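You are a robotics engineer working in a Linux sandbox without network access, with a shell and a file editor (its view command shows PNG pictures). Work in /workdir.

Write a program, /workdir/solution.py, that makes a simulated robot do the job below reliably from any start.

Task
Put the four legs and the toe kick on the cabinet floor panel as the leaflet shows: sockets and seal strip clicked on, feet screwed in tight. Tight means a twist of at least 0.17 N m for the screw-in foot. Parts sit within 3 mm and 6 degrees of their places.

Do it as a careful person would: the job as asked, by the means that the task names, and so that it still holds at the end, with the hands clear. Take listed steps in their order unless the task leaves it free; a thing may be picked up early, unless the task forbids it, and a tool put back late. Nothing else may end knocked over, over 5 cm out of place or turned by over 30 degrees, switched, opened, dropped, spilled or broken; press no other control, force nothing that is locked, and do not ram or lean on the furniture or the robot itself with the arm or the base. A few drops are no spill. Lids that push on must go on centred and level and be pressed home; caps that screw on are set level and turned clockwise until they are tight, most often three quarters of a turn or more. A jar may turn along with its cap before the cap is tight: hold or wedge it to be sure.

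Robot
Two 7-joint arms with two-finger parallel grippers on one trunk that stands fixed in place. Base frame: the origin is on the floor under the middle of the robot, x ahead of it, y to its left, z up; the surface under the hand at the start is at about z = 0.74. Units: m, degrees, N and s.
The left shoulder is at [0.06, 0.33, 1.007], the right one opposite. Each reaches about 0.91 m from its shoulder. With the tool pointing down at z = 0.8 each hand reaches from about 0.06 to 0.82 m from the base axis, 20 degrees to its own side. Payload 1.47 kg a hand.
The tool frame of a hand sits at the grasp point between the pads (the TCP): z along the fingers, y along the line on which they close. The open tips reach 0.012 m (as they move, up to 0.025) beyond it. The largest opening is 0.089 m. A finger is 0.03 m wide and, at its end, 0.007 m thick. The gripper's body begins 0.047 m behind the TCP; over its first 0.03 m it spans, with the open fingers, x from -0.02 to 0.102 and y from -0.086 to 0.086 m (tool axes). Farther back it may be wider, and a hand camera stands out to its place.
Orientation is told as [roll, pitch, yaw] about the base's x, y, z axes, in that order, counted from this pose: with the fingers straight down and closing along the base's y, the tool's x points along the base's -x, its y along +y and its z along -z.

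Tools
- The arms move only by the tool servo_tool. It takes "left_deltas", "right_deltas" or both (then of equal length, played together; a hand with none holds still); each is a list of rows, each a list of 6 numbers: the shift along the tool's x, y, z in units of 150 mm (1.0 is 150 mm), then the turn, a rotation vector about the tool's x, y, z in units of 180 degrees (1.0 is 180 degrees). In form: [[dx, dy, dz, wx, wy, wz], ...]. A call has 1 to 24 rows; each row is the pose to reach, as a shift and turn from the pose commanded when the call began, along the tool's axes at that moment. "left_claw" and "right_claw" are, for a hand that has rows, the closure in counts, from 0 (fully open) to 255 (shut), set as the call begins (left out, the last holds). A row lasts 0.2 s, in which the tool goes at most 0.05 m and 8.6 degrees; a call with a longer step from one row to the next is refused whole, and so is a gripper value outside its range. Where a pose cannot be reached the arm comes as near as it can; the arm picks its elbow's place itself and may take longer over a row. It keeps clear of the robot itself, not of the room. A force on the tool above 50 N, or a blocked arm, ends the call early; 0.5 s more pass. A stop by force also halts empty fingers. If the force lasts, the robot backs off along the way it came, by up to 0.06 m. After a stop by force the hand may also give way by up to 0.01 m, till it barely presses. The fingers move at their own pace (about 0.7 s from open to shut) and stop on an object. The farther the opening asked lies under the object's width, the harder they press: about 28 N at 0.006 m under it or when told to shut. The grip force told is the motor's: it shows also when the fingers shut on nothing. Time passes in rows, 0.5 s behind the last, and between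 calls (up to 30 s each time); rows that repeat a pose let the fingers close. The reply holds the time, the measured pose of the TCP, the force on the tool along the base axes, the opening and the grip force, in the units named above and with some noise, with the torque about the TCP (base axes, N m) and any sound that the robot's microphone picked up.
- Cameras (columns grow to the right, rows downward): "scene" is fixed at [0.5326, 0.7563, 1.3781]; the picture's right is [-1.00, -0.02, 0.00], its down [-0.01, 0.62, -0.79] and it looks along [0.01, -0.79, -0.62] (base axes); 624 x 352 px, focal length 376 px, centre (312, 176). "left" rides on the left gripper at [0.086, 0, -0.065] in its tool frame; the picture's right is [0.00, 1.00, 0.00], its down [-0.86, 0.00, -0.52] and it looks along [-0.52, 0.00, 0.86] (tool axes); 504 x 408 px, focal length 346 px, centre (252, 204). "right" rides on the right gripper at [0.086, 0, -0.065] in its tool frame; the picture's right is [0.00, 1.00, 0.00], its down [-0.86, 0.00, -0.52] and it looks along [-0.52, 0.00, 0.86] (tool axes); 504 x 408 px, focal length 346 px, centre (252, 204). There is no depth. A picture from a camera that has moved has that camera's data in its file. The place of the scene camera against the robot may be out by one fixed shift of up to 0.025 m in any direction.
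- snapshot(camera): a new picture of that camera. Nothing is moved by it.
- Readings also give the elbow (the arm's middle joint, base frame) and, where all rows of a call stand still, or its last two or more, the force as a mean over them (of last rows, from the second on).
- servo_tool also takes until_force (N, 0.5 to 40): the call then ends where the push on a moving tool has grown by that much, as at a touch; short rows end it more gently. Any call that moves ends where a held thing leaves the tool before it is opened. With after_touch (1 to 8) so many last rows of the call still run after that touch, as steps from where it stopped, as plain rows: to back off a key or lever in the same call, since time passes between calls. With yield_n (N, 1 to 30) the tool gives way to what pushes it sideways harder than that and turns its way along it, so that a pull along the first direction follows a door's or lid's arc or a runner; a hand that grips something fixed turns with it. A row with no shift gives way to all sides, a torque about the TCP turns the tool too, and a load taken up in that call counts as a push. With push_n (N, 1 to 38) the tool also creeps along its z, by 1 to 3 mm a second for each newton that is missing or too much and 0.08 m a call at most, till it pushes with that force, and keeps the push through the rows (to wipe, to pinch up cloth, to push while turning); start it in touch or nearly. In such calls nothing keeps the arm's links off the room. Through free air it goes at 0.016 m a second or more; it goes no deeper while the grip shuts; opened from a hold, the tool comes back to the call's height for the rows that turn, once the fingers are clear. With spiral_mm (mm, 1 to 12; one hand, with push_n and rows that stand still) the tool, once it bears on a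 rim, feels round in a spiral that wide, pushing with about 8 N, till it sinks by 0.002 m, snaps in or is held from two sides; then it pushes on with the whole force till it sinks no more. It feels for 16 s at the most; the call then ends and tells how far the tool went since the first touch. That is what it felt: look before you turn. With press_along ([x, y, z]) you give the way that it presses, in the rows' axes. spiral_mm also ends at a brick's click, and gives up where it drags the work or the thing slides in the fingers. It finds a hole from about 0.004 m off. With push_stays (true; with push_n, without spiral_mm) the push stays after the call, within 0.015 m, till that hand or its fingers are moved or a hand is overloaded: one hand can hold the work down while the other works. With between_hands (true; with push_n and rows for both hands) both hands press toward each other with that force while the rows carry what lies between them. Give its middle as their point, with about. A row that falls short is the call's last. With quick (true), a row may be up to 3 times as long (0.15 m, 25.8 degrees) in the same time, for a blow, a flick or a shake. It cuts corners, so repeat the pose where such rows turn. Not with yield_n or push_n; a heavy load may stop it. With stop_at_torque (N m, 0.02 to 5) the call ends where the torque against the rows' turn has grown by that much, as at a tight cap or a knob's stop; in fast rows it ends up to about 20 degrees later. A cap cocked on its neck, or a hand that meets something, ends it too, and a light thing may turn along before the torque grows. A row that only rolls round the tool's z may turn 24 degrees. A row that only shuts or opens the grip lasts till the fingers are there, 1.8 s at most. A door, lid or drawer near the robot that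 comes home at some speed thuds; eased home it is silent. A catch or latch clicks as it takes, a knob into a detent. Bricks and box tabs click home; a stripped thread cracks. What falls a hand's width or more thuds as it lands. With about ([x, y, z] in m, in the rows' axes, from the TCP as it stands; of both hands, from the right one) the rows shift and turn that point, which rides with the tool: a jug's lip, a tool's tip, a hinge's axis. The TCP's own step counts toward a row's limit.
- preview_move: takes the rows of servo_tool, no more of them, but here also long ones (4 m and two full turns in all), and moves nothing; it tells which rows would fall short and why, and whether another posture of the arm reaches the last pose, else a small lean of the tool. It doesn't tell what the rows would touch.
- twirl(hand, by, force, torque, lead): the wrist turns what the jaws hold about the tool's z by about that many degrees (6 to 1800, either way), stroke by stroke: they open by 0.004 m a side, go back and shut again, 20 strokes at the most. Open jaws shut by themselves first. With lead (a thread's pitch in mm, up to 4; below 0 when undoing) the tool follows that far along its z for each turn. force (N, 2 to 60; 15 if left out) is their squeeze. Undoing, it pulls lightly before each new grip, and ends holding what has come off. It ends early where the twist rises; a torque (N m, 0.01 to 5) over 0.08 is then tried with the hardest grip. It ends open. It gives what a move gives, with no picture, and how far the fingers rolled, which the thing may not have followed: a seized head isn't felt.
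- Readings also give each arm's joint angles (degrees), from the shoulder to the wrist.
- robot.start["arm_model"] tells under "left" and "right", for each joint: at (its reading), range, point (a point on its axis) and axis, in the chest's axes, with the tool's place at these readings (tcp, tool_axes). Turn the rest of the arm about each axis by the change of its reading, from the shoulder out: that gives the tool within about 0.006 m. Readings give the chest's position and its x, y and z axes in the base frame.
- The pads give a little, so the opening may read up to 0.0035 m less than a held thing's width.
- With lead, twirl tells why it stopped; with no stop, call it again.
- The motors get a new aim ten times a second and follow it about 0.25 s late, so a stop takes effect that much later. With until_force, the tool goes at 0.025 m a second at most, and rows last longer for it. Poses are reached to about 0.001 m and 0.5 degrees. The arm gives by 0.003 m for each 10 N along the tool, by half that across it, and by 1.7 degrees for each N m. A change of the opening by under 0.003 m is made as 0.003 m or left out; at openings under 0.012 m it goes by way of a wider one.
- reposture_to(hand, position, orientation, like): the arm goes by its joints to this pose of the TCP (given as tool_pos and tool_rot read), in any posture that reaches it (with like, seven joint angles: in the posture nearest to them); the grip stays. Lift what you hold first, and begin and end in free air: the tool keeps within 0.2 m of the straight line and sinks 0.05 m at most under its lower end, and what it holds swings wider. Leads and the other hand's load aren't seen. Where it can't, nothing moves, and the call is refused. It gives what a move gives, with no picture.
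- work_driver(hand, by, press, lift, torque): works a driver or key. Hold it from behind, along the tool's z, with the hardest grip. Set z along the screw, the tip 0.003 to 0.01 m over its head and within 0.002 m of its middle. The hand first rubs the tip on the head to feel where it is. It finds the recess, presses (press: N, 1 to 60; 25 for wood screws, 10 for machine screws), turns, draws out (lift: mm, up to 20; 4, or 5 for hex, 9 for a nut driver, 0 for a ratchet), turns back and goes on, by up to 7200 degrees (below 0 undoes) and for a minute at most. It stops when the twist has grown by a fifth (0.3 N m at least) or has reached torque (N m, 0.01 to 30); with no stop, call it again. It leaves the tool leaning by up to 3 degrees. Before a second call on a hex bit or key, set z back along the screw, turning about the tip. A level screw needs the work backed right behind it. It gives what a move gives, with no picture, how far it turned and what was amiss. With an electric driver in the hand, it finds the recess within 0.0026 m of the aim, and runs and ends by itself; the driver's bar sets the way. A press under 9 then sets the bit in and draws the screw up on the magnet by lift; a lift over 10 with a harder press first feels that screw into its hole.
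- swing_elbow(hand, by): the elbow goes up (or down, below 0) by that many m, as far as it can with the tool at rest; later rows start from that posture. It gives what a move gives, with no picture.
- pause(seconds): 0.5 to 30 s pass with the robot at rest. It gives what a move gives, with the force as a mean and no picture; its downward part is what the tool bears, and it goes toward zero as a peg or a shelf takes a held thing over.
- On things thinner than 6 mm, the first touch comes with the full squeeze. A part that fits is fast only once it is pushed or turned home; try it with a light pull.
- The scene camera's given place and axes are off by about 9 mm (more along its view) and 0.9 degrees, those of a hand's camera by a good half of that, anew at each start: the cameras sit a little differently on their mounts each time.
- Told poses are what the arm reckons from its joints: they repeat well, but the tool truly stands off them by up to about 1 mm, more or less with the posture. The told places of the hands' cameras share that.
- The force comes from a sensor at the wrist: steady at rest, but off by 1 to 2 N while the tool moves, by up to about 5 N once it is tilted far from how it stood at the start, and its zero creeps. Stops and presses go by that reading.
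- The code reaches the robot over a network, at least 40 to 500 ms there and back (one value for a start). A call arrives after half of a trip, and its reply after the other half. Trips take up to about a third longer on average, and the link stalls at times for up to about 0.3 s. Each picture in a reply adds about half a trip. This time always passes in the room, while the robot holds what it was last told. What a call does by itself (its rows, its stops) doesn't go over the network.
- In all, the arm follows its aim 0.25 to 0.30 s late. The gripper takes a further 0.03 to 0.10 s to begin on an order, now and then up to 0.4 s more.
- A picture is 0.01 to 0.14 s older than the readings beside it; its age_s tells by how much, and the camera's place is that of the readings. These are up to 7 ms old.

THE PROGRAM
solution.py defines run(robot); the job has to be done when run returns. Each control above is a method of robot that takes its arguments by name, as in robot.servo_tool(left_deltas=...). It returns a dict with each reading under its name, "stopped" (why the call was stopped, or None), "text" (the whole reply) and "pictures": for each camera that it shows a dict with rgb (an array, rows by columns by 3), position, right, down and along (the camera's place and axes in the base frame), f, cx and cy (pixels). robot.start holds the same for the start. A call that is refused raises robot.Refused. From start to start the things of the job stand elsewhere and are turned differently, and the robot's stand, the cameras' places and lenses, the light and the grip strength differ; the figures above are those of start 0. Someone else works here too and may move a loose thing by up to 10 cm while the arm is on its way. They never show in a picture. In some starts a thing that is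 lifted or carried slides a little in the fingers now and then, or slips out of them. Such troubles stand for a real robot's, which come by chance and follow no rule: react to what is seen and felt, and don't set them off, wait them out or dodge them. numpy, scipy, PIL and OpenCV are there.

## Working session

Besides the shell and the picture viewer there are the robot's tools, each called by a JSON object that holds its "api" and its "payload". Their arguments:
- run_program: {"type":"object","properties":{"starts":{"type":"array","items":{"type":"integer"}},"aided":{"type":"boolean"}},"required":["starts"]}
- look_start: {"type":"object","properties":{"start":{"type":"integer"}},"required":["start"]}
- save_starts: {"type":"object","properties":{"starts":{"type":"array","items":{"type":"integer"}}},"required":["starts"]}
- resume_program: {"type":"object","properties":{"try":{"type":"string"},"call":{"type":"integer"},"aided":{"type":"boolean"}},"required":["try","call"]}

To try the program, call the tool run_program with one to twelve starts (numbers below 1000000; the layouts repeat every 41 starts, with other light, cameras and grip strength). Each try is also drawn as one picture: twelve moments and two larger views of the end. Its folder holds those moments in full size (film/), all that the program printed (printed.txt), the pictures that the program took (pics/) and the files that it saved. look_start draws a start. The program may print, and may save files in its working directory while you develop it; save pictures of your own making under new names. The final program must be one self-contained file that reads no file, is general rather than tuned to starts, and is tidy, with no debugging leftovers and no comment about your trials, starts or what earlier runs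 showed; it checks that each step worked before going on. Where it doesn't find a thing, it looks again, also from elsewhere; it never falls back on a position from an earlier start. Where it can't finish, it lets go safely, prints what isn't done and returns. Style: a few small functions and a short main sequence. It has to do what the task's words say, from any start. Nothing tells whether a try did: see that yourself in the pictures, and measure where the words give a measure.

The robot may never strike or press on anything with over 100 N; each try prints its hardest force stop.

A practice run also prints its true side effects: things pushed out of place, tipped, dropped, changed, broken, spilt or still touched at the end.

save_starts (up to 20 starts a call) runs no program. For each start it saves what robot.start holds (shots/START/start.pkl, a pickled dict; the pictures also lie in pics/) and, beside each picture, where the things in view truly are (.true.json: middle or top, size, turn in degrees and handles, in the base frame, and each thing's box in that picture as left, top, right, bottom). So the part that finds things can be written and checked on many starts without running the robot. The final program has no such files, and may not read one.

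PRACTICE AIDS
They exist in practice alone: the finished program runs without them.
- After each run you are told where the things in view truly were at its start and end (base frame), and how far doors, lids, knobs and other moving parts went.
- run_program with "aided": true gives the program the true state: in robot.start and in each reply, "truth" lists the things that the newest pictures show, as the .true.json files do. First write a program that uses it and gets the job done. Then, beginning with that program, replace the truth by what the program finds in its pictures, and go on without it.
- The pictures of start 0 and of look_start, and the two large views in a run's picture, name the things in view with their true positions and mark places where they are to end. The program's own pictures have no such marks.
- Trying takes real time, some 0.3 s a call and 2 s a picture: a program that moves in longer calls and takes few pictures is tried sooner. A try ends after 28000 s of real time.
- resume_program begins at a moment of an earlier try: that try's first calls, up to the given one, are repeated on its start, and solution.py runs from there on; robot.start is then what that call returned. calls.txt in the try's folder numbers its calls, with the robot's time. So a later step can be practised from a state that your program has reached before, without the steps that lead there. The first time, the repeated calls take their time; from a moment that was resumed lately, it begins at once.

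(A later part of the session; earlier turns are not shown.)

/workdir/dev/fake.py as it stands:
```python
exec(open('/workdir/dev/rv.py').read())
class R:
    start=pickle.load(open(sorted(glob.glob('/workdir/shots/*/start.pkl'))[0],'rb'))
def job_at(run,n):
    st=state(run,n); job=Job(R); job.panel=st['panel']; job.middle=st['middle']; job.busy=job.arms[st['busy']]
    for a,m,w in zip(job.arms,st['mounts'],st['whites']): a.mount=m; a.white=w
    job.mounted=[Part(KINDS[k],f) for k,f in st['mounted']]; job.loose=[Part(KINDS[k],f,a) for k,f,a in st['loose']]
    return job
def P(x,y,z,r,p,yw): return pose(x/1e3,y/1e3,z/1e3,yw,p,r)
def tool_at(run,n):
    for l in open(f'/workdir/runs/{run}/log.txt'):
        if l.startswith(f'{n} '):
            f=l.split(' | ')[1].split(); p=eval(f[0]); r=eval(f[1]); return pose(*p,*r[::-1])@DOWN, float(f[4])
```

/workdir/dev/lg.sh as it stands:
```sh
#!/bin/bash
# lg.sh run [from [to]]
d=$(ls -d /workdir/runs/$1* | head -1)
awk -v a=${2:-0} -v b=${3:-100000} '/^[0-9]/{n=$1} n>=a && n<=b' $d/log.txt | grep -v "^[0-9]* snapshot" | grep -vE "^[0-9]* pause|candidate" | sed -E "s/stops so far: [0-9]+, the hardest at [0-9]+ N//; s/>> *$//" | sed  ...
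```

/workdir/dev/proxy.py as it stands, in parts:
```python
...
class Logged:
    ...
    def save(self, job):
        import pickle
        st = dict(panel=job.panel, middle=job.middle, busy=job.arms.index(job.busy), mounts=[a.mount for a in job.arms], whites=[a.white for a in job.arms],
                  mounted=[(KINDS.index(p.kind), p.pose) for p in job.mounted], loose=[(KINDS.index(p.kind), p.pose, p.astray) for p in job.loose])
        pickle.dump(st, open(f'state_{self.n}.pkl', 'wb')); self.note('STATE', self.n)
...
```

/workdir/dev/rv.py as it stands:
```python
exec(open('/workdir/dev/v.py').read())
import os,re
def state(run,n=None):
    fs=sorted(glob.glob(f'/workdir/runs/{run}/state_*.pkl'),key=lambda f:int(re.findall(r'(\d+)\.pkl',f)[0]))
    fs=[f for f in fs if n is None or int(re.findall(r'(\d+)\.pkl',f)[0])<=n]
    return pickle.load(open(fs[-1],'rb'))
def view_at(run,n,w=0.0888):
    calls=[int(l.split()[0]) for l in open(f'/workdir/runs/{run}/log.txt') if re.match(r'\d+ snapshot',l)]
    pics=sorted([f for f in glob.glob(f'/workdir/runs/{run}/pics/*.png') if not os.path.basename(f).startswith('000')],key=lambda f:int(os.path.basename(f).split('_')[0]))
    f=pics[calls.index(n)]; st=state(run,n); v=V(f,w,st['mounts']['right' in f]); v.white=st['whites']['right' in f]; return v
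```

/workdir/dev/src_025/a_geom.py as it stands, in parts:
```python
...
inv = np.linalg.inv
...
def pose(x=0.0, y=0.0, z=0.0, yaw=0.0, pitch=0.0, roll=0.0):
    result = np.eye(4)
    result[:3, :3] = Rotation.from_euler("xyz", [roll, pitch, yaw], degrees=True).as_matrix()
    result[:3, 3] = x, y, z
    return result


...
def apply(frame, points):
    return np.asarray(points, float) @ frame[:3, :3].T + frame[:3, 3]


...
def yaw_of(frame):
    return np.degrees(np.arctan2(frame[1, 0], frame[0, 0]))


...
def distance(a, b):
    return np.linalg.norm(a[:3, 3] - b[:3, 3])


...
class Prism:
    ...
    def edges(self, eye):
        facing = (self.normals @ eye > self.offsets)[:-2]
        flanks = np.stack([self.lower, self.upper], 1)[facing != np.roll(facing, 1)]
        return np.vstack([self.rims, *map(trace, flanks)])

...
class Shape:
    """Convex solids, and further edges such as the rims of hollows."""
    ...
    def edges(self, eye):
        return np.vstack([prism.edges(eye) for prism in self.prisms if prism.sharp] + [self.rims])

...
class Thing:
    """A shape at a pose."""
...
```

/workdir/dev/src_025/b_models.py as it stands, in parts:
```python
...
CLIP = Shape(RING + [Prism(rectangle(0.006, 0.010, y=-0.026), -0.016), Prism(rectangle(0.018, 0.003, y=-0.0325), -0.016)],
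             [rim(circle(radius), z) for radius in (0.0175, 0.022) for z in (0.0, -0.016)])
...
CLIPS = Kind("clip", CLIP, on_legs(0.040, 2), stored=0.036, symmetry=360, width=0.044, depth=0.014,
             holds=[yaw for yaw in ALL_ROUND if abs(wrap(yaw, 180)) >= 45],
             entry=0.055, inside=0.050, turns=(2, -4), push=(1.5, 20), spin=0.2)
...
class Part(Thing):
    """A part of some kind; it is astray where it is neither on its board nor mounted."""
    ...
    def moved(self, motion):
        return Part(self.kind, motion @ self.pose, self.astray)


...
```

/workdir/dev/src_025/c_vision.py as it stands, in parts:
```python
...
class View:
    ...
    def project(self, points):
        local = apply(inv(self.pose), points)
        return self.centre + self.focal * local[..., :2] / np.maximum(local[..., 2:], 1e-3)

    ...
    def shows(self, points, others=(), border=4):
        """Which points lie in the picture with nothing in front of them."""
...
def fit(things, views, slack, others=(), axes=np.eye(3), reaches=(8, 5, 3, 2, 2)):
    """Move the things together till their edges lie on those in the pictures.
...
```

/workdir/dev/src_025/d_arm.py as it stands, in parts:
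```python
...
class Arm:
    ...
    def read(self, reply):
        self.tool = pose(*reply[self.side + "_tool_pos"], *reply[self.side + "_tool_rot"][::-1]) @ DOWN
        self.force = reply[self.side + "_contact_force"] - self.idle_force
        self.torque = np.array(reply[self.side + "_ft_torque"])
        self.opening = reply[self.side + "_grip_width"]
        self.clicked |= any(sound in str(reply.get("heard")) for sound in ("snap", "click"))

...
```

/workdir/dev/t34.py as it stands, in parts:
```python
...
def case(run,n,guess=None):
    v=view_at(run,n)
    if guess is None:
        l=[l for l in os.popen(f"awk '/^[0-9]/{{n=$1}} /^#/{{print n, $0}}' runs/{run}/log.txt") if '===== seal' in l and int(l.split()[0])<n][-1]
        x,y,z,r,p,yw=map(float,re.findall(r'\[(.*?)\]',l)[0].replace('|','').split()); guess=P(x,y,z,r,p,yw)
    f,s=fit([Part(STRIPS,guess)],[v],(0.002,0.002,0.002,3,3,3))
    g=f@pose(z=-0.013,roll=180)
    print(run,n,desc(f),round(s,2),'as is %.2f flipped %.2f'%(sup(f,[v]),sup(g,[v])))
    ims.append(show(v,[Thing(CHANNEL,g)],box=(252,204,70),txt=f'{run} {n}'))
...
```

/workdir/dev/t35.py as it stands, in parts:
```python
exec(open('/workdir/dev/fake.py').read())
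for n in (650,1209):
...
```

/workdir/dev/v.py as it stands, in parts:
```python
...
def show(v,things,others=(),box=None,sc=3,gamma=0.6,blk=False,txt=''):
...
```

View /workdir/dev/m.png

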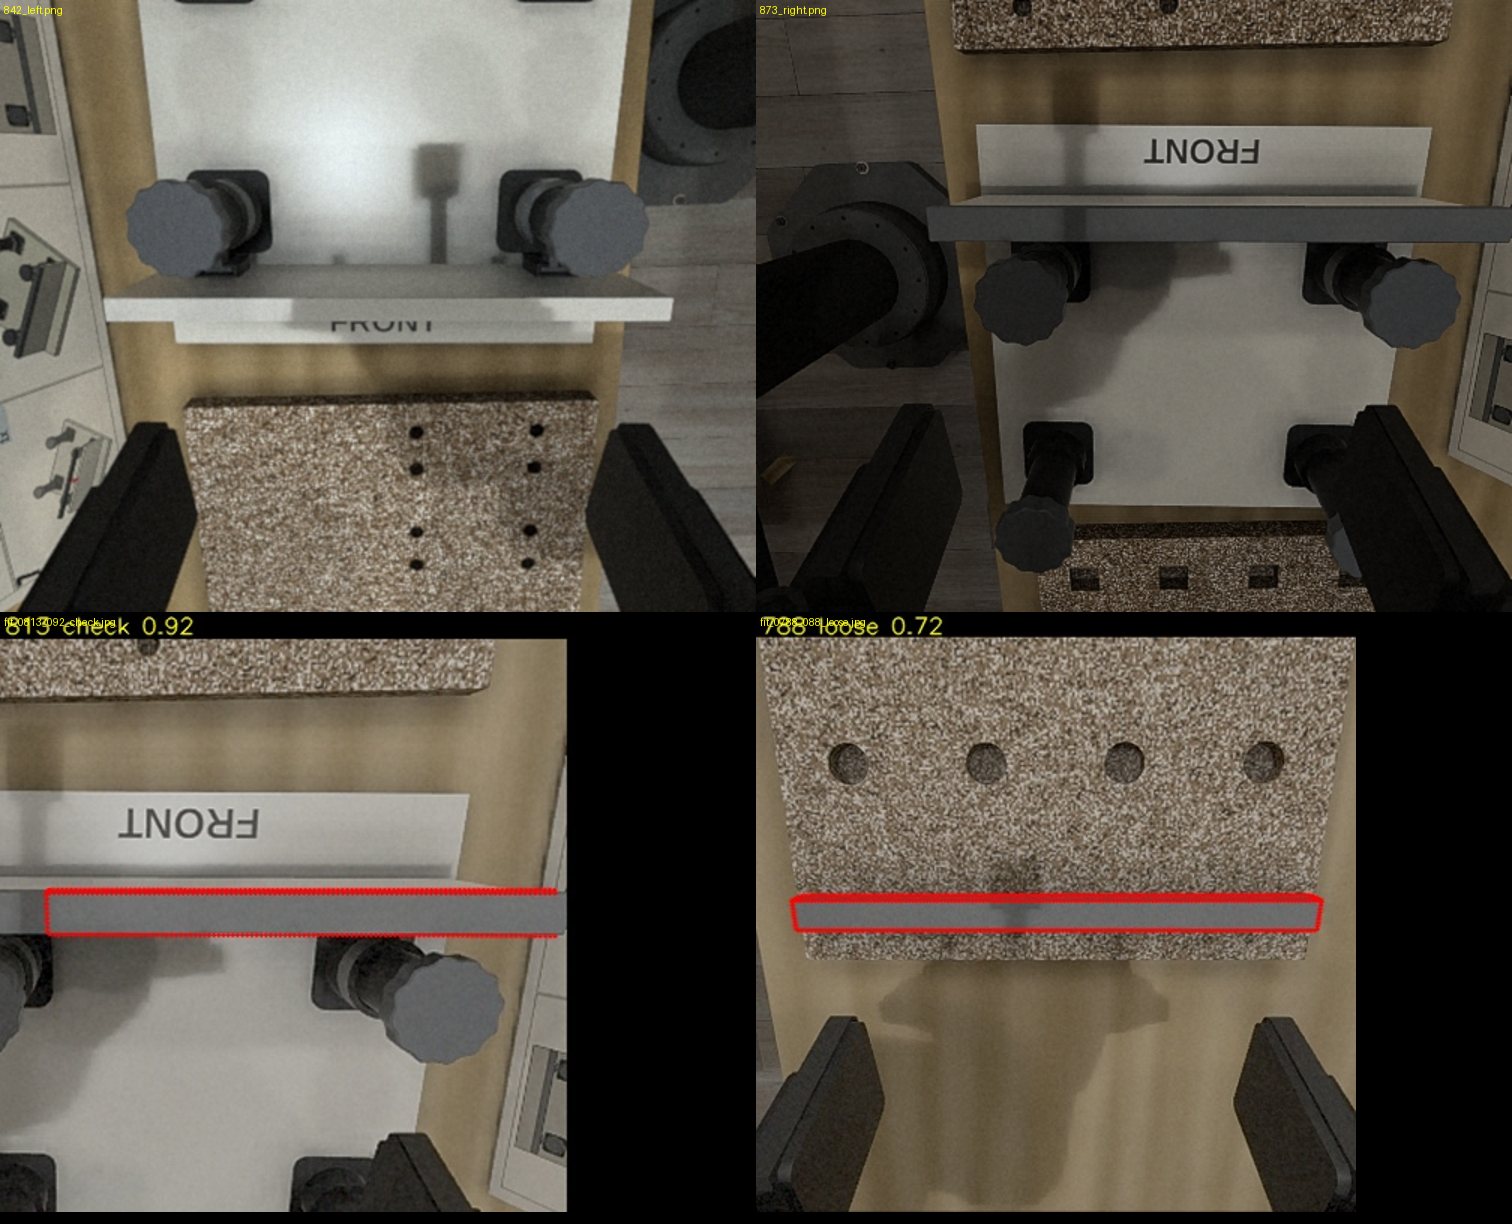

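```bash
cd /workdir; for s in 24 25 26 27 28 29 43 45 49 54 57; do echo "== $s"; awk '/^[0-9]/{n=$1} /^#/{print n, $0}' runs/025_start$s/log.txt | grep -E "check (clip|toe|seal)|MEND (toe|seal)|===== (toe|seal)" | sed -E 's/===== (toe kick|seal strip) (left|right).*lean/\1 \2 lean/; s/check //; s/# //' | cut -c1-80; done
```

```text
== 24
333 clip [0.3 0.2 0.0 | 0.1 0.0 1.4] 0.76
358 clip [-0.1 0.1 -0.0 | 0.0 0.0 -1.1] 0.78
662 toe kick left lean 0
696 toe kick [0.7 0.7 0.2 | 0.0 -0.1 -0.2] 0.76
696 seal strip right lean 0
724 seal strip [0.2 0.7 -0.3 | 0.2 -0.0 0.0] 0.93
== 25
348 clip [-0.5 0.1 -0.1 | 0.0 -0.0 -0.7] 0.75
421 clip [-0.1 0.3 -0.1 | 0.0 -0.0 2.3] 0.8
725 toe kick left lean 0
769 toe kick [1.9 0.3 -0.4 | 0.3 -0.1 0.1] 0.75
769 MEND toe kick False [1.9 0.3 -0.4 | 0.3 -0.1 0.1]
783 toe kick [-0.0 0.6 -0.4 | -0.0 -0.2 0.3] 0.74
783 seal strip right lean 0
812 seal strip [-0.7 0.6 -0.4 | 0.2 0.1 -0.2] 0.91
== 26
344 clip [0.4 -0.0 1.3 | -0.1 0.1 -1.2] 0.71
368 clip [0.2 0.7 1.2 | 0.3 0.1 -2.7] 0.7
381 clip [0.1 0.2 0.0 | -0.0 -0.0 -3.8] 0.66
395 clip [0.0 0.6 0.0 | -0.1 0.0 -2.7] 0.58
409 clip [0.0 0.6 -0.0 | -0.1 0.0 -3.8] 0.71
476 clip [-0.4 0.5 0.0 | -0.0 -0.1 1.3] 0.76
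777 toe kick left lean 0
805 toe kick [0.5 -0.6 0.2 | 0.0 -0.0 0.2] 0.77
805 seal strip right lean 0
834 seal strip [-0.9 0.6 -0.4 | -0.5 -0.0 -0.2] 0.93
== 27
398 clip [0.4 0.9 0.2 | -0.1 0.0 -0.3] 0.7
422 clip [0.3 0.7 1.4 | 0.2 0.1 -0.5] 0.75
733 toe kick left lean 0
761 toe kick [-0.0 0.4 0.1 | -0.0 -0.0 0.1] 0.75
761 seal strip right lean 0
789 seal strip [0.6 -0.0 -0.2 | -0.2 -0.1 -0.0] 0.92
== 28
386 clip [0.1 0.3 0.3 | -0.0 0.0 -0.2] 0.75
411 clip [-0.3 0.3 0.0 | 0.0 -0.0 -0.2] 0.78
735 toe kick left lean 0
762 toe kick [0.5 0.8 0.2 | 0.2 -0.0 -0.0] 0.78
762 seal strip right lean 0
793 seal strip [-1.0 0.7 -0.2 | -0.7 -0.5 -0.2] 0.96
793 MEND seal strip True [-2.0 0.4 -0.3 | -0.7 -0.5 -0.2]
805 seal strip [-0.1 0.7 -0.1 | -0.1 -0.3 0.0] 0.96
== 29
399 clip [-0.2 0.3 -0.0 | -0.1 -0.3 1.7] 0.79
423 clip [0.3 -0.0 0.6 | 0.1 0.1 -2.4] 0.74
768 toe kick left lean 0
797 toe kick [-0.9 0.1 0.1 | 0.1 0.0 -0.1] 0.71
797 seal strip right lean 0
826 seal strip [0.0 -0.8 -0.6 | -0.1 -0.1 -0.0] 0.9
== 43
398 clip [-0.1 -0.3 -0.0 | 0.0 -0.0 0.0] 0.86
423 clip [0.2 0.6 -0.1 | 0.0 -0.0 -1.0] 0.8
727 toe kick left lean 0
754 toe kick [0.4 -0.6 -0.4 | 0.0 -0.0 0.1] 0.82
754 seal strip right lean 0
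783 seal strip [-0.0 0.2 -0.2 | -0.5 -0.5 0.1] 0.92
== 45
338 clip [-0.5 0.2 -0.1 | 0.0 0.0 1.7] 0.84
412 clip [-0.3 -0.3 0.4 | 0.1 -0.3 0.0] 0.76
717 toe kick left lean 0
747 toe kick [-0.2 0.7 -0.1 | -0.0 0.0 0.2] 0.75
747 seal strip right lean 0
774 seal strip [-0.1 1.0 -0.5 | 0.0 0.1 -0.0] 0.9
== 49
404 clip [0.3 -0.0 -0.0 | 0.0 -0.0 -0.6] 0.74
428 clip [0.7 1.0 1.0 | 0.3 0.2 -0.4] 0.76
743 toe kick left lean 0
775 toe kick [0.3 0.5 -0.2 | 0.1 -0.1 0.1] 0.8
775 seal strip right lean 0
802 seal strip [-0.3 0.7 -0.3 | 0.2 0.0 -0.1] 0.92
== 54
362 clip [0.0 0.1 -0.1 | 0.0 -0.0 -1.1] 0.79
386 clip [-0.0 0.1 0.6 | -0.1 0.0 -0.6] 0.76
710 toe kick left lean 0
738 toe kick [-0.9 -0.4 -0.2 | -0.0 0.0 0.0] 0.81
738 seal strip right lean 0
767 seal strip [0.2 0.6 -0.4 | -0.2 -0.3 0.1] 0.9
== 57
329 clip [-0.5 -0.2 -0.1 | 0.1 -0.1 -0.1] 0.66
398 clip [0.3 0.4 -0.2 | -0.3 0.1 -1.8] 0.71
754 toe kick left lean 0
782 toe kick [-0.7 -0.5 -0.2 | -0.0 0.1 -0.5] 0.89
782 seal strip right lean 0
810 seal strip [0.4 -0.6 -0.5 | -0.3 -0.0 -0.1] 0.84
```

```bash
cd /workdir; cat > dev/t36.py <<'E'
exec(open('/workdir/dev/fake.py').read())
import sys
run=sys.argv[1]
lines=open(f'/workdir/runs/{run}/log.txt').read().split('\n')
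snaps=[];n=0
for l in lines:
    if l[:1].isdigit(): n=int(l.split()[0])
    if l.startswith('# panel'):
        x,y,z,r,p,yw=map(float,re.findall(r'\[(.*?)\]',l)[0].replace('|','').split()); snaps.append((n,P(x,y,z,r,p,yw)))
last=job_at(run,10**6)
ims=[]
for n,panel in snaps:
    job=job_at(run,n); job.panel=panel
    clips=[p for p in job.mounted if p.kind is CLIPS]
    if len(clips)<1: continue
    w=tool_at(run,n-2)[1]
    v=view_at(run,n,w)
    nxt=job_at(run,n+1) 
    things=[p.moved(panel) for p in nxt.mounted]
    out=[]
    for c in sorted(clips,key=lambda c:c.pose[0,3]):
        cw=c.moved(panel); others=[t for t in things if distance(t.pose,cw.pose)>1e-4]
        tab=Thing(Shape(CLIP.prisms[12:]),cw.pose)
        e=tab.edges(v.eye); vis=v.shows(e[:,:3],(cw,*others)).sum()
        f,s=fit([cw],[v],(0.001,0.001,0.001,0.1,0.1,4),others)
        o=inv(panel)@f
        out.append('%5.1f y%5.1f (%.2f,%2d)'%(yaw_of(o),1000*(o[1,3]+0.055),s,vis))
        if vis>15 and w>0.08: ims.append(show(v,[Part(CLIPS,f)],others,txt=f'{n} {yaw_of(o):.1f}'))
    print(n,'%.3f'%w,out)
save(ims[-8:],4,0.8)
E
python3 dev/t36.py 025_start54; W=150 dev/lg.sh 025_start54 724 736
```

```text
362 0.089 [' -1.3 y -0.2 (0.79,45)']
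373 0.043 [' -1.1 y -0.2 (0.00, 0)']
386 0.089 [' -0.7 y -0.1 (0.77,42)', ' -1.1 y -0.2 (0.00, 0)']
397 0.049 [' -0.6 y -0.2 (0.67, 0)', ' -1.1 y -0.2 (0.31, 0)']
409 0.089 [' -0.6 y -0.1 (0.88, 0)', ' -1.1 y -0.4 (0.94, 0)']
412 0.089 [' -0.6 y -0.1 (0.00, 0)', ' -1.1 y -0.4 (0.97, 0)']
485 0.089 [' -1.2 y  0.1 (0.76,37)', ' -1.2 y -0.2 (0.97, 0)']
496 0.050 [' -0.5 y -0.3 (0.71,73)', ' -1.1 y -0.2 (0.00,69)']
508 0.089 ['  0.5 y -0.3 (0.46,73)', ' -1.1 y -0.4 (0.77,69)']
511 0.089 [' -0.3 y -0.5 (0.73,89)', ' -0.9 y -0.4 (0.66,83)']
560 0.089 ['  1.8 y  0.1 (0.83,19)', ' -0.2 y -0.3 (0.69,68)']
571 0.050 [' -0.6 y  0.2 (0.85, 0)', ' -1.1 y -0.2 (0.00, 0)']
582 0.089 [' -0.6 y  0.2 (0.87, 0)', ' -1.1 y -0.2 (0.00, 0)']
585 0.089 [' -0.6 y  0.2 (0.86, 0)', ' -1.1 y -0.3 (0.75, 0)']
633 0.089 ['  1.0 y  0.1 (0.94,13)', '  0.2 y -0.3 (0.56,62)']
646 0.049 [' -0.6 y -0.1 (0.00, 0)', ' -2.0 y -0.2 (0.71,65)']
658 0.089 ['  0.2 y  0.1 (0.59,68)', ' -2.3 y -0.2 (0.51,66)']
662 0.089 [' -0.6 y -0.1 (0.00, 0)', ' -0.7 y -0.4 (0.61,69)']
710 0.089 [' -0.6 y -0.1 (0.00, 0)', ' -1.2 y -0.4 (0.57,89)']
723 0.013 [' -0.6 y -0.1 (0.00, 0)', '  0.2 y -0.3 (0.72,30)']
738 0.089 [' -1.1 y  0.3 (0.74, 6)', ' -0.9 y  0.3 (0.76, 6)']
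751 0.018 [' -0.6 y -0.1 (0.00, 0)', ' -1.2 y  0.0 (0.44,15)']
767 0.089 [' -0.5 y  0.1 (0.73, 6)', ' -2.3 y  0.0 (0.74, 9)']
724 L=2 t=1419.3 | [0.515,0.1299,0.8922] [0.0,0.3,-96.7] [0.1,-1.2,-2.7] [0.17,0.02,-0.01] 0.0129
725 until_force=8,L=4 t=1420.9 | [0.5148,0.1297,0.8737] [-0.1,0.3,-96.7] [0.5,-1.2,-3.0] [0.18,0.08,-0.01] 0.0129
726 L=1 t=1421.9 | [0.5149,0.1287,0.8718] [-0.1,0.3,-96.7] [0.3,-0.8,-2.9] [0.12,0.05,-0.01] 0.0129
727 L=1 t=1423.1 | [0.5159,0.1292,0.8697] [0.0,0.3,-96.7] [0.5,-1.3,-2.6] [0.18,0.07,0.0] 0.0129
728 until_force=2.5,L=8 t=1425.6 | [0.5158,0.1294,0.8578] [-0.1,0.3,-96.7] [0.4,-1.3,-2.9] [0.19,0.05,0.0] 0.0129
# off [-0.3 -0.0 14.1 | -0.0 0.0 -0.0]
729 until_force=6,L=4 t=1427.2 | [0.5154,0.1291,0.8452] [-0.1,0.3,-96.7] [0.3,-1.2,-2.5] [0.17,0.04,0.0] 0.0129
730 L=2 t=1428.4 | [0.5155,0.1289,0.8438] [-0.1,0.3,-96.7] [0.1,-1.3,-1.9] [0.2,0.07,0.02] 0.0129
731 L=2 t=1429.7 | [0.5156,0.1289,0.8437] [-0.2,0.3,-96.7] [-0.4,-0.9,2.0] [0.26,0.11,0.03] 0.0129
732 L=2 t=1431.0 | [0.5156,0.1289,0.8437] [-0.1,0.3,-96.7] [-0.7,-1.7,5.4] [0.22,0.17,0.03] 0.0129
# off [0.3 -0.2 -0.0 | -0.0 0.0 -0.0] F 8
733 L=1 t=1432.0 | [0.5153,0.1289,0.8438] [-0.1,0.3,-96.7] [0.7,-1.4,-1.6] [0.18,0.0,-0.01] 0.0129
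734 L_claw=166,L=1 t=1433.3 | [0.5153,0.129,0.8438] [-0.1,0.3,-96.7] [0.4,-1.4,-0.1] [0.19,0.05,0.0] 0.0303
735 L=5 t=1435.1 | [0.516,0.1288,0.8875] [0.0,0.3,-96.7] [0.4,-1.4,0.0] [0.21,0.07,0.0] 0.0303
736 L_claw=0,L=16 t=1439.2 | [0.5222,0.1278,1.0291] [0.0,15.0,173.3] [0.4,-1.3,0.0] [0.16,0.04,0.07] 0.0888
```

View /workdir/dev/m.png

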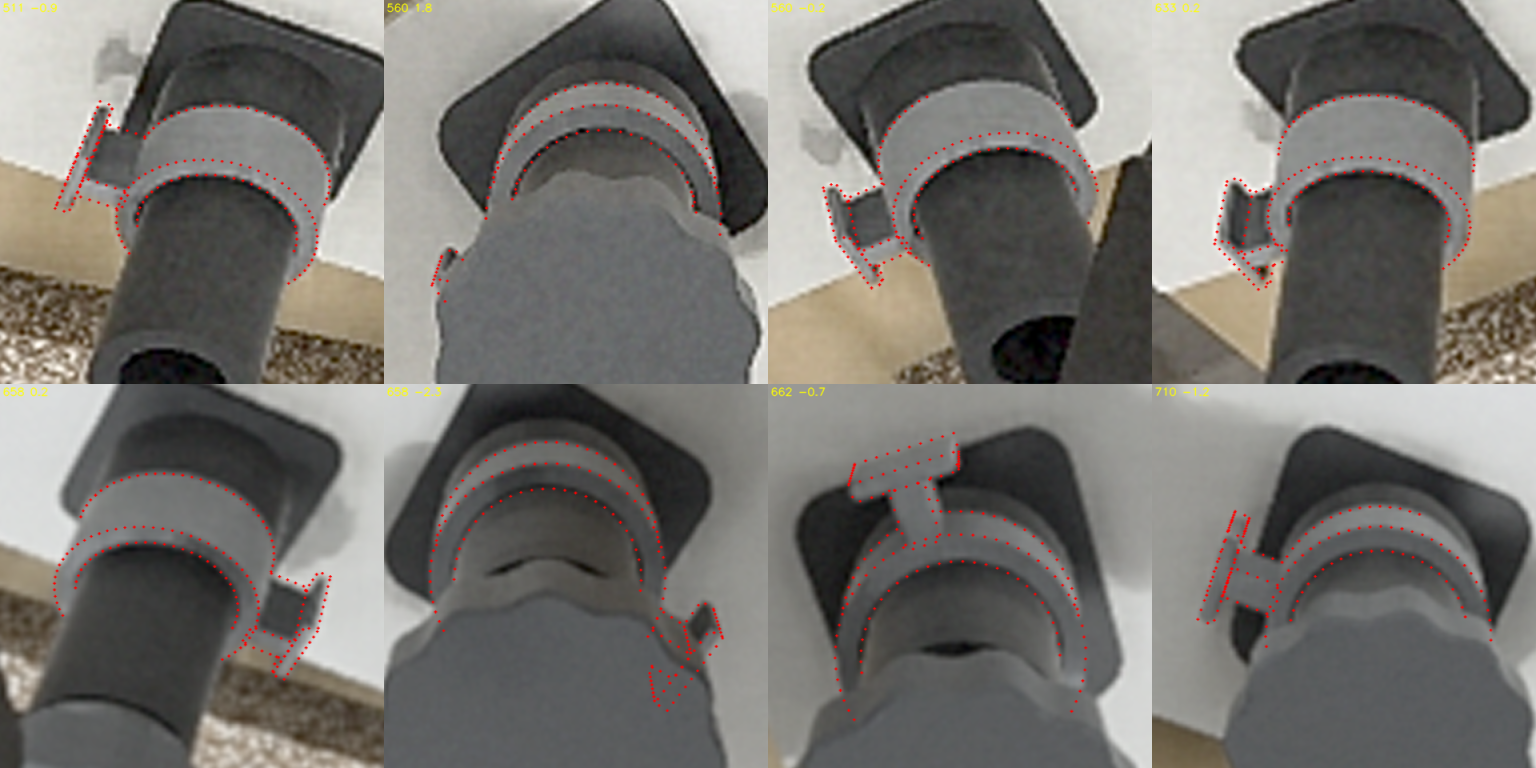

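```bash
cd /workdir; cat > dev/t37.py <<'E'
exec(open('/workdir/dev/fake.py').read())
import sys
ims=[]
for run,ns in (('025_start54',(738,767)),('025_start24',(696,724)),('025_start43',(754,783))):
  for n in ns:
    job=job_at(run,n); v=view_at(run,n)
    for x in (-0.105,0.105):
        c=Part(CLIPS,job.panel@pose(x,-0.055,0.040))
        p=v.project(apply(c.pose,[0,-0.03,0]))
        things=[t for t in job.things() if t.kind is not CLIPS]
        ims.append(show(v,[c],things,box=(*p,28),gamma=0.45,txt=f'{run} {n} x={x}'))
save(ims,4,0.8)
E
python3 dev/t37.py; W=130 dev/lg.sh 025_start54 751 765; W=130 dev/lg.sh 025_start43 768 781
```

```text
# held seal strip moved [-0.0 0.7 -0.3 | 0.0 0.0 0.1] 0.84 0.84
# panel [611.8 117.2 759.0 | -0.0 -0.0 -96.8] 0.71
# mate [0.0 0.0 0.0 | 0.0 0.0 0.0] 0.0
752 R=2 t=1475.1 | [0.515,0.1304,0.902] [-0.2,0.3,-96.8] [0.1,0.3,-0.2] [-0.03,-0.01,0.03] 0.0178
753 until_force=8,R=4 t=1476.8 | [0.5152,0.1302,0.8834] [-0.2,0.2,-96.8] [-0.1,0.6,-0.3] [-0.09,-0.01,0.02] 0.0178
754 R=1 t=1477.8 | [0.515,0.1299,0.88] [-0.3,0.2,-96.8] [-0.2,0.5,-0.3] [-0.06,-0.05,0.01] 0.0178
755 R=1 t=1478.9 | [0.5151,0.1301,0.8781] [-0.3,0.2,-96.8] [-0.2,0.4,-0.3] [-0.06,-0.05,0.02] 0.0178
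756 until_force=3.0,R=7 t=1481.1 | [0.5146,0.13,0.8692] [-0.1,0.2,-96.8] [0.1,0.6,-0.4] [-0.07,-0.05,-0.01] 0.0178
# off [0.1 0.0 1.7 | -0.1 -0.1 -0.1]
757 R=3 t=1482.6 | [0.5153,0.1305,0.8681] [-0.1,0.2,-96.8] [-0.3,-0.1,3.5] [-0.11,-0.02,0.01] 0.0178
758 R=3 t=1484.0 | [0.5154,0.1302,0.8681] [0.0,0.2,-96.7] [-0.7,0.2,7.6] [-0.17,0.04,-0.26] 0.0178
759 R=3 t=1485.5 | [0.5149,0.13,0.868] [0.1,0.2,-96.7] [0.7,0.9,10.6] [-0.23,-0.04,-0.01] 0.0178
760 R=3 t=1486.9 | [0.5144,0.1298,0.8678] [0.3,0.2,-96.8] [0.7,0.8,15.0] [-0.32,-0.01,-0.02] 0.0178
761 R=3 t=1488.3 | [0.5145,0.1301,0.8668] [0.4,0.4,-96.8] [0.7,1.7,17.4] [-0.33,0.07,-0.01] 0.0178 >> heard: snap
# off [0.2 0.1 -0.7 | -0.6 -0.3 -0.1] F 18
762 R=4 t=1489.9 | [0.5145,0.1301,0.8669] [0.3,0.4,-96.8] [0.5,1.1,0.4] [-0.1,0.01,0.01] 0.0178
763 R_claw=152,R=1 t=1491.1 | [0.5145,0.13,0.8668] [0.3,0.3,-96.8] [0.2,0.6,-0.1] [-0.1,0.02,0.01] 0.0355
764 R=3 t=1492.6 | [0.5145,0.1299,0.8923] [0.3,0.4,-96.8] [0.1,0.8,-0.6] [-0.13,-0.01,0.01] 0.0355
765 R_claw=0,R=16 t=1496.7 | [0.5213,0.1295,1.0324] [0.2,15.1,173.4] [0.0,0.1,-0.1] [-0.02,0.0,0.0] 0.0888
768 R=2 t=1381.2 | [0.4414,0.0661,0.9007] [-0.1,0.2,-89.2] [1.2,-0.9,-0.5] [0.13,0.18,-0.01] 0.0175
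769 until_force=8,R=4 t=1382.6 | [0.4414,0.0656,0.8828] [-0.1,0.2,-89.2] [1.1,-0.7,-0.4] [0.08,0.18,0.0] 0.0175
770 R=1 t=1383.4 | [0.4414,0.0655,0.8794] [-0.1,0.2,-88.7] [1.3,-0.5,-0.2] [0.05,0.19,0.0] 0.0175
771 R=1 t=1384.1 | [0.4408,0.0664,0.8777] [0.3,0.6,-88.7] [1.3,-0.8,-0.2] [0.09,0.2,0.0] 0.0175
772 until_force=3.0,R=7 t=1386.1 | [0.4413,0.066,0.8672] [0.2,0.3,-88.7] [0.6,-0.9,2.2] [-0.09,0.2,-0.01] 0.0175
# off [0.1 -0.3 0.9 | -0.1 -0.0 0.2]
773 R=3 t=1387.3 | [0.441,0.0657,0.8672] [0.4,0.3,-88.7] [0.1,-2.2,8.2] [-0.14,0.26,-0.02] 0.0175
774 R=3 t=1388.5 | [0.4405,0.0653,0.8673] [0.6,0.3,-88.8] [1.6,0.9,9.2] [-0.05,0.16,-0.06] 0.0175
775 R=3 t=1389.6 | [0.4404,0.0655,0.8671] [0.7,0.4,-88.8] [0.2,-3.1,16.6] [-0.01,0.29,-0.03] 0.0175
776 R=4 t=1391.0 | [0.4405,0.0654,0.867] [0.9,0.6,-88.7] [1.0,0.3,20.6] [-0.3,0.29,-0.02] 0.0175
777 R=3 t=1392.2 | [0.4407,0.0655,0.8657] [1.0,0.9,-88.7] [0.9,-0.1,23.8] [-0.12,0.29,-0.03] 0.0175 >> heard: snap
# off [-0.3 0.2 -0.6 | -0.9 -0.6 0.2] F 24
778 R=4 t=1393.5 | [0.4406,0.0655,0.8658] [1.0,0.8,-88.7] [1.2,-0.1,0.6] [0.05,0.13,0.0] 0.0175
779 R_claw=153,R=1 t=1394.5 | [0.4406,0.0653,0.8655] [1.0,0.8,-88.7] [0.9,-0.8,0.1] [0.1,0.15,0.0] 0.0355
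780 R=3 t=1395.7 | [0.4402,0.066,0.8908] [1.0,0.9,-88.7] [1.0,-0.5,0.0] [0.06,0.16,0.0] 0.0355
781 R_claw=0,R=16 t=1399.5 | [0.4474,0.0653,1.0316] [-0.2,15.2,-178.6] [0.8,-0.6,0.2] [0.06,0.13,0.02] 0.0888
```

View /workdir/dev/m.png

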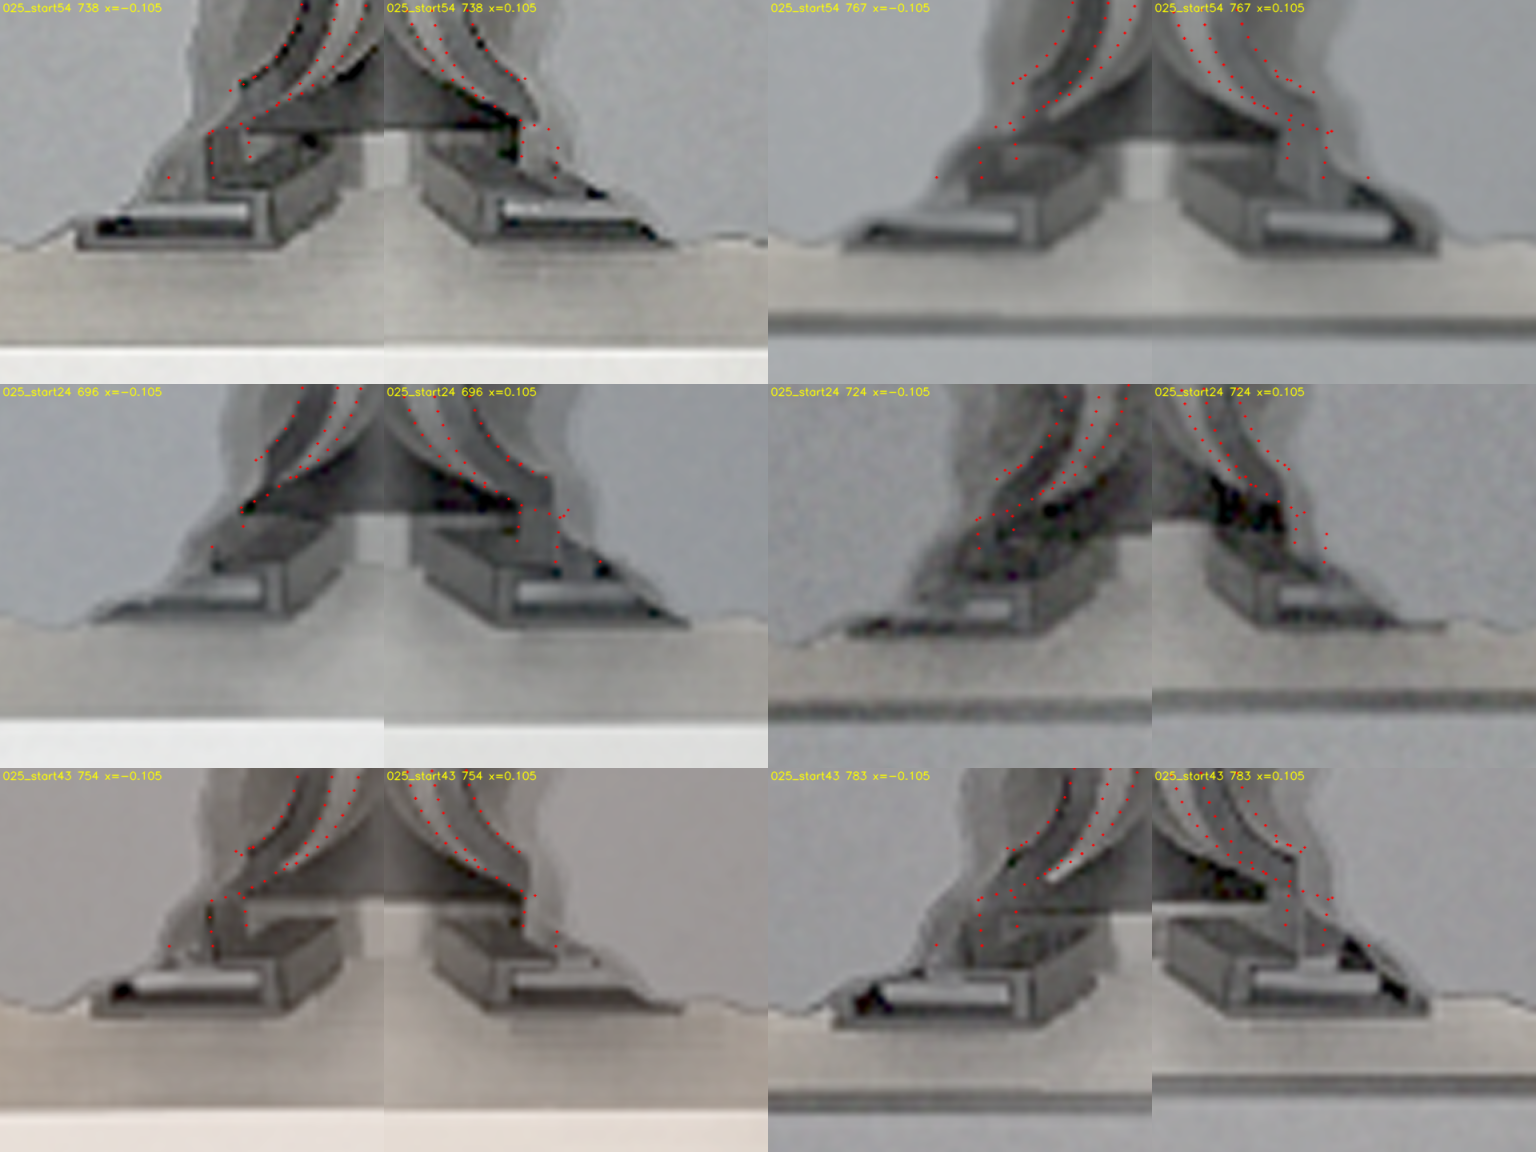

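```bash
cd /workdir && ls && ls runs | tail -20 && wc -l src/*.py && diff -r src dev/src_025 && echo same
```

```text
__pycache__
dev
pics
runs
shots
solution.py
src
start0
024_start17
024_start18
024_start20
024_start23
024_start3
024_start5
024_start7
024_start9
025_start24
025_start25
025_start26
025_start27
025_start28
025_start29
025_start43
025_start45
025_start49
025_start54
025_start57
025_start63
  178 src/a_geom.py
  118 src/b_models.py
  122 src/c_vision.py
  194 src/d_arm.py
   70 src/e_panel.py
   86 src/f_find.py
   91 src/f_stray.py
  109 src/g_plan.py
  232 src/h_job.py
  169 src/i_steps.py
  107 src/j_hand.py
   64 src/k_screw.py
   86 src/z_main.py
 1626 total
same
```

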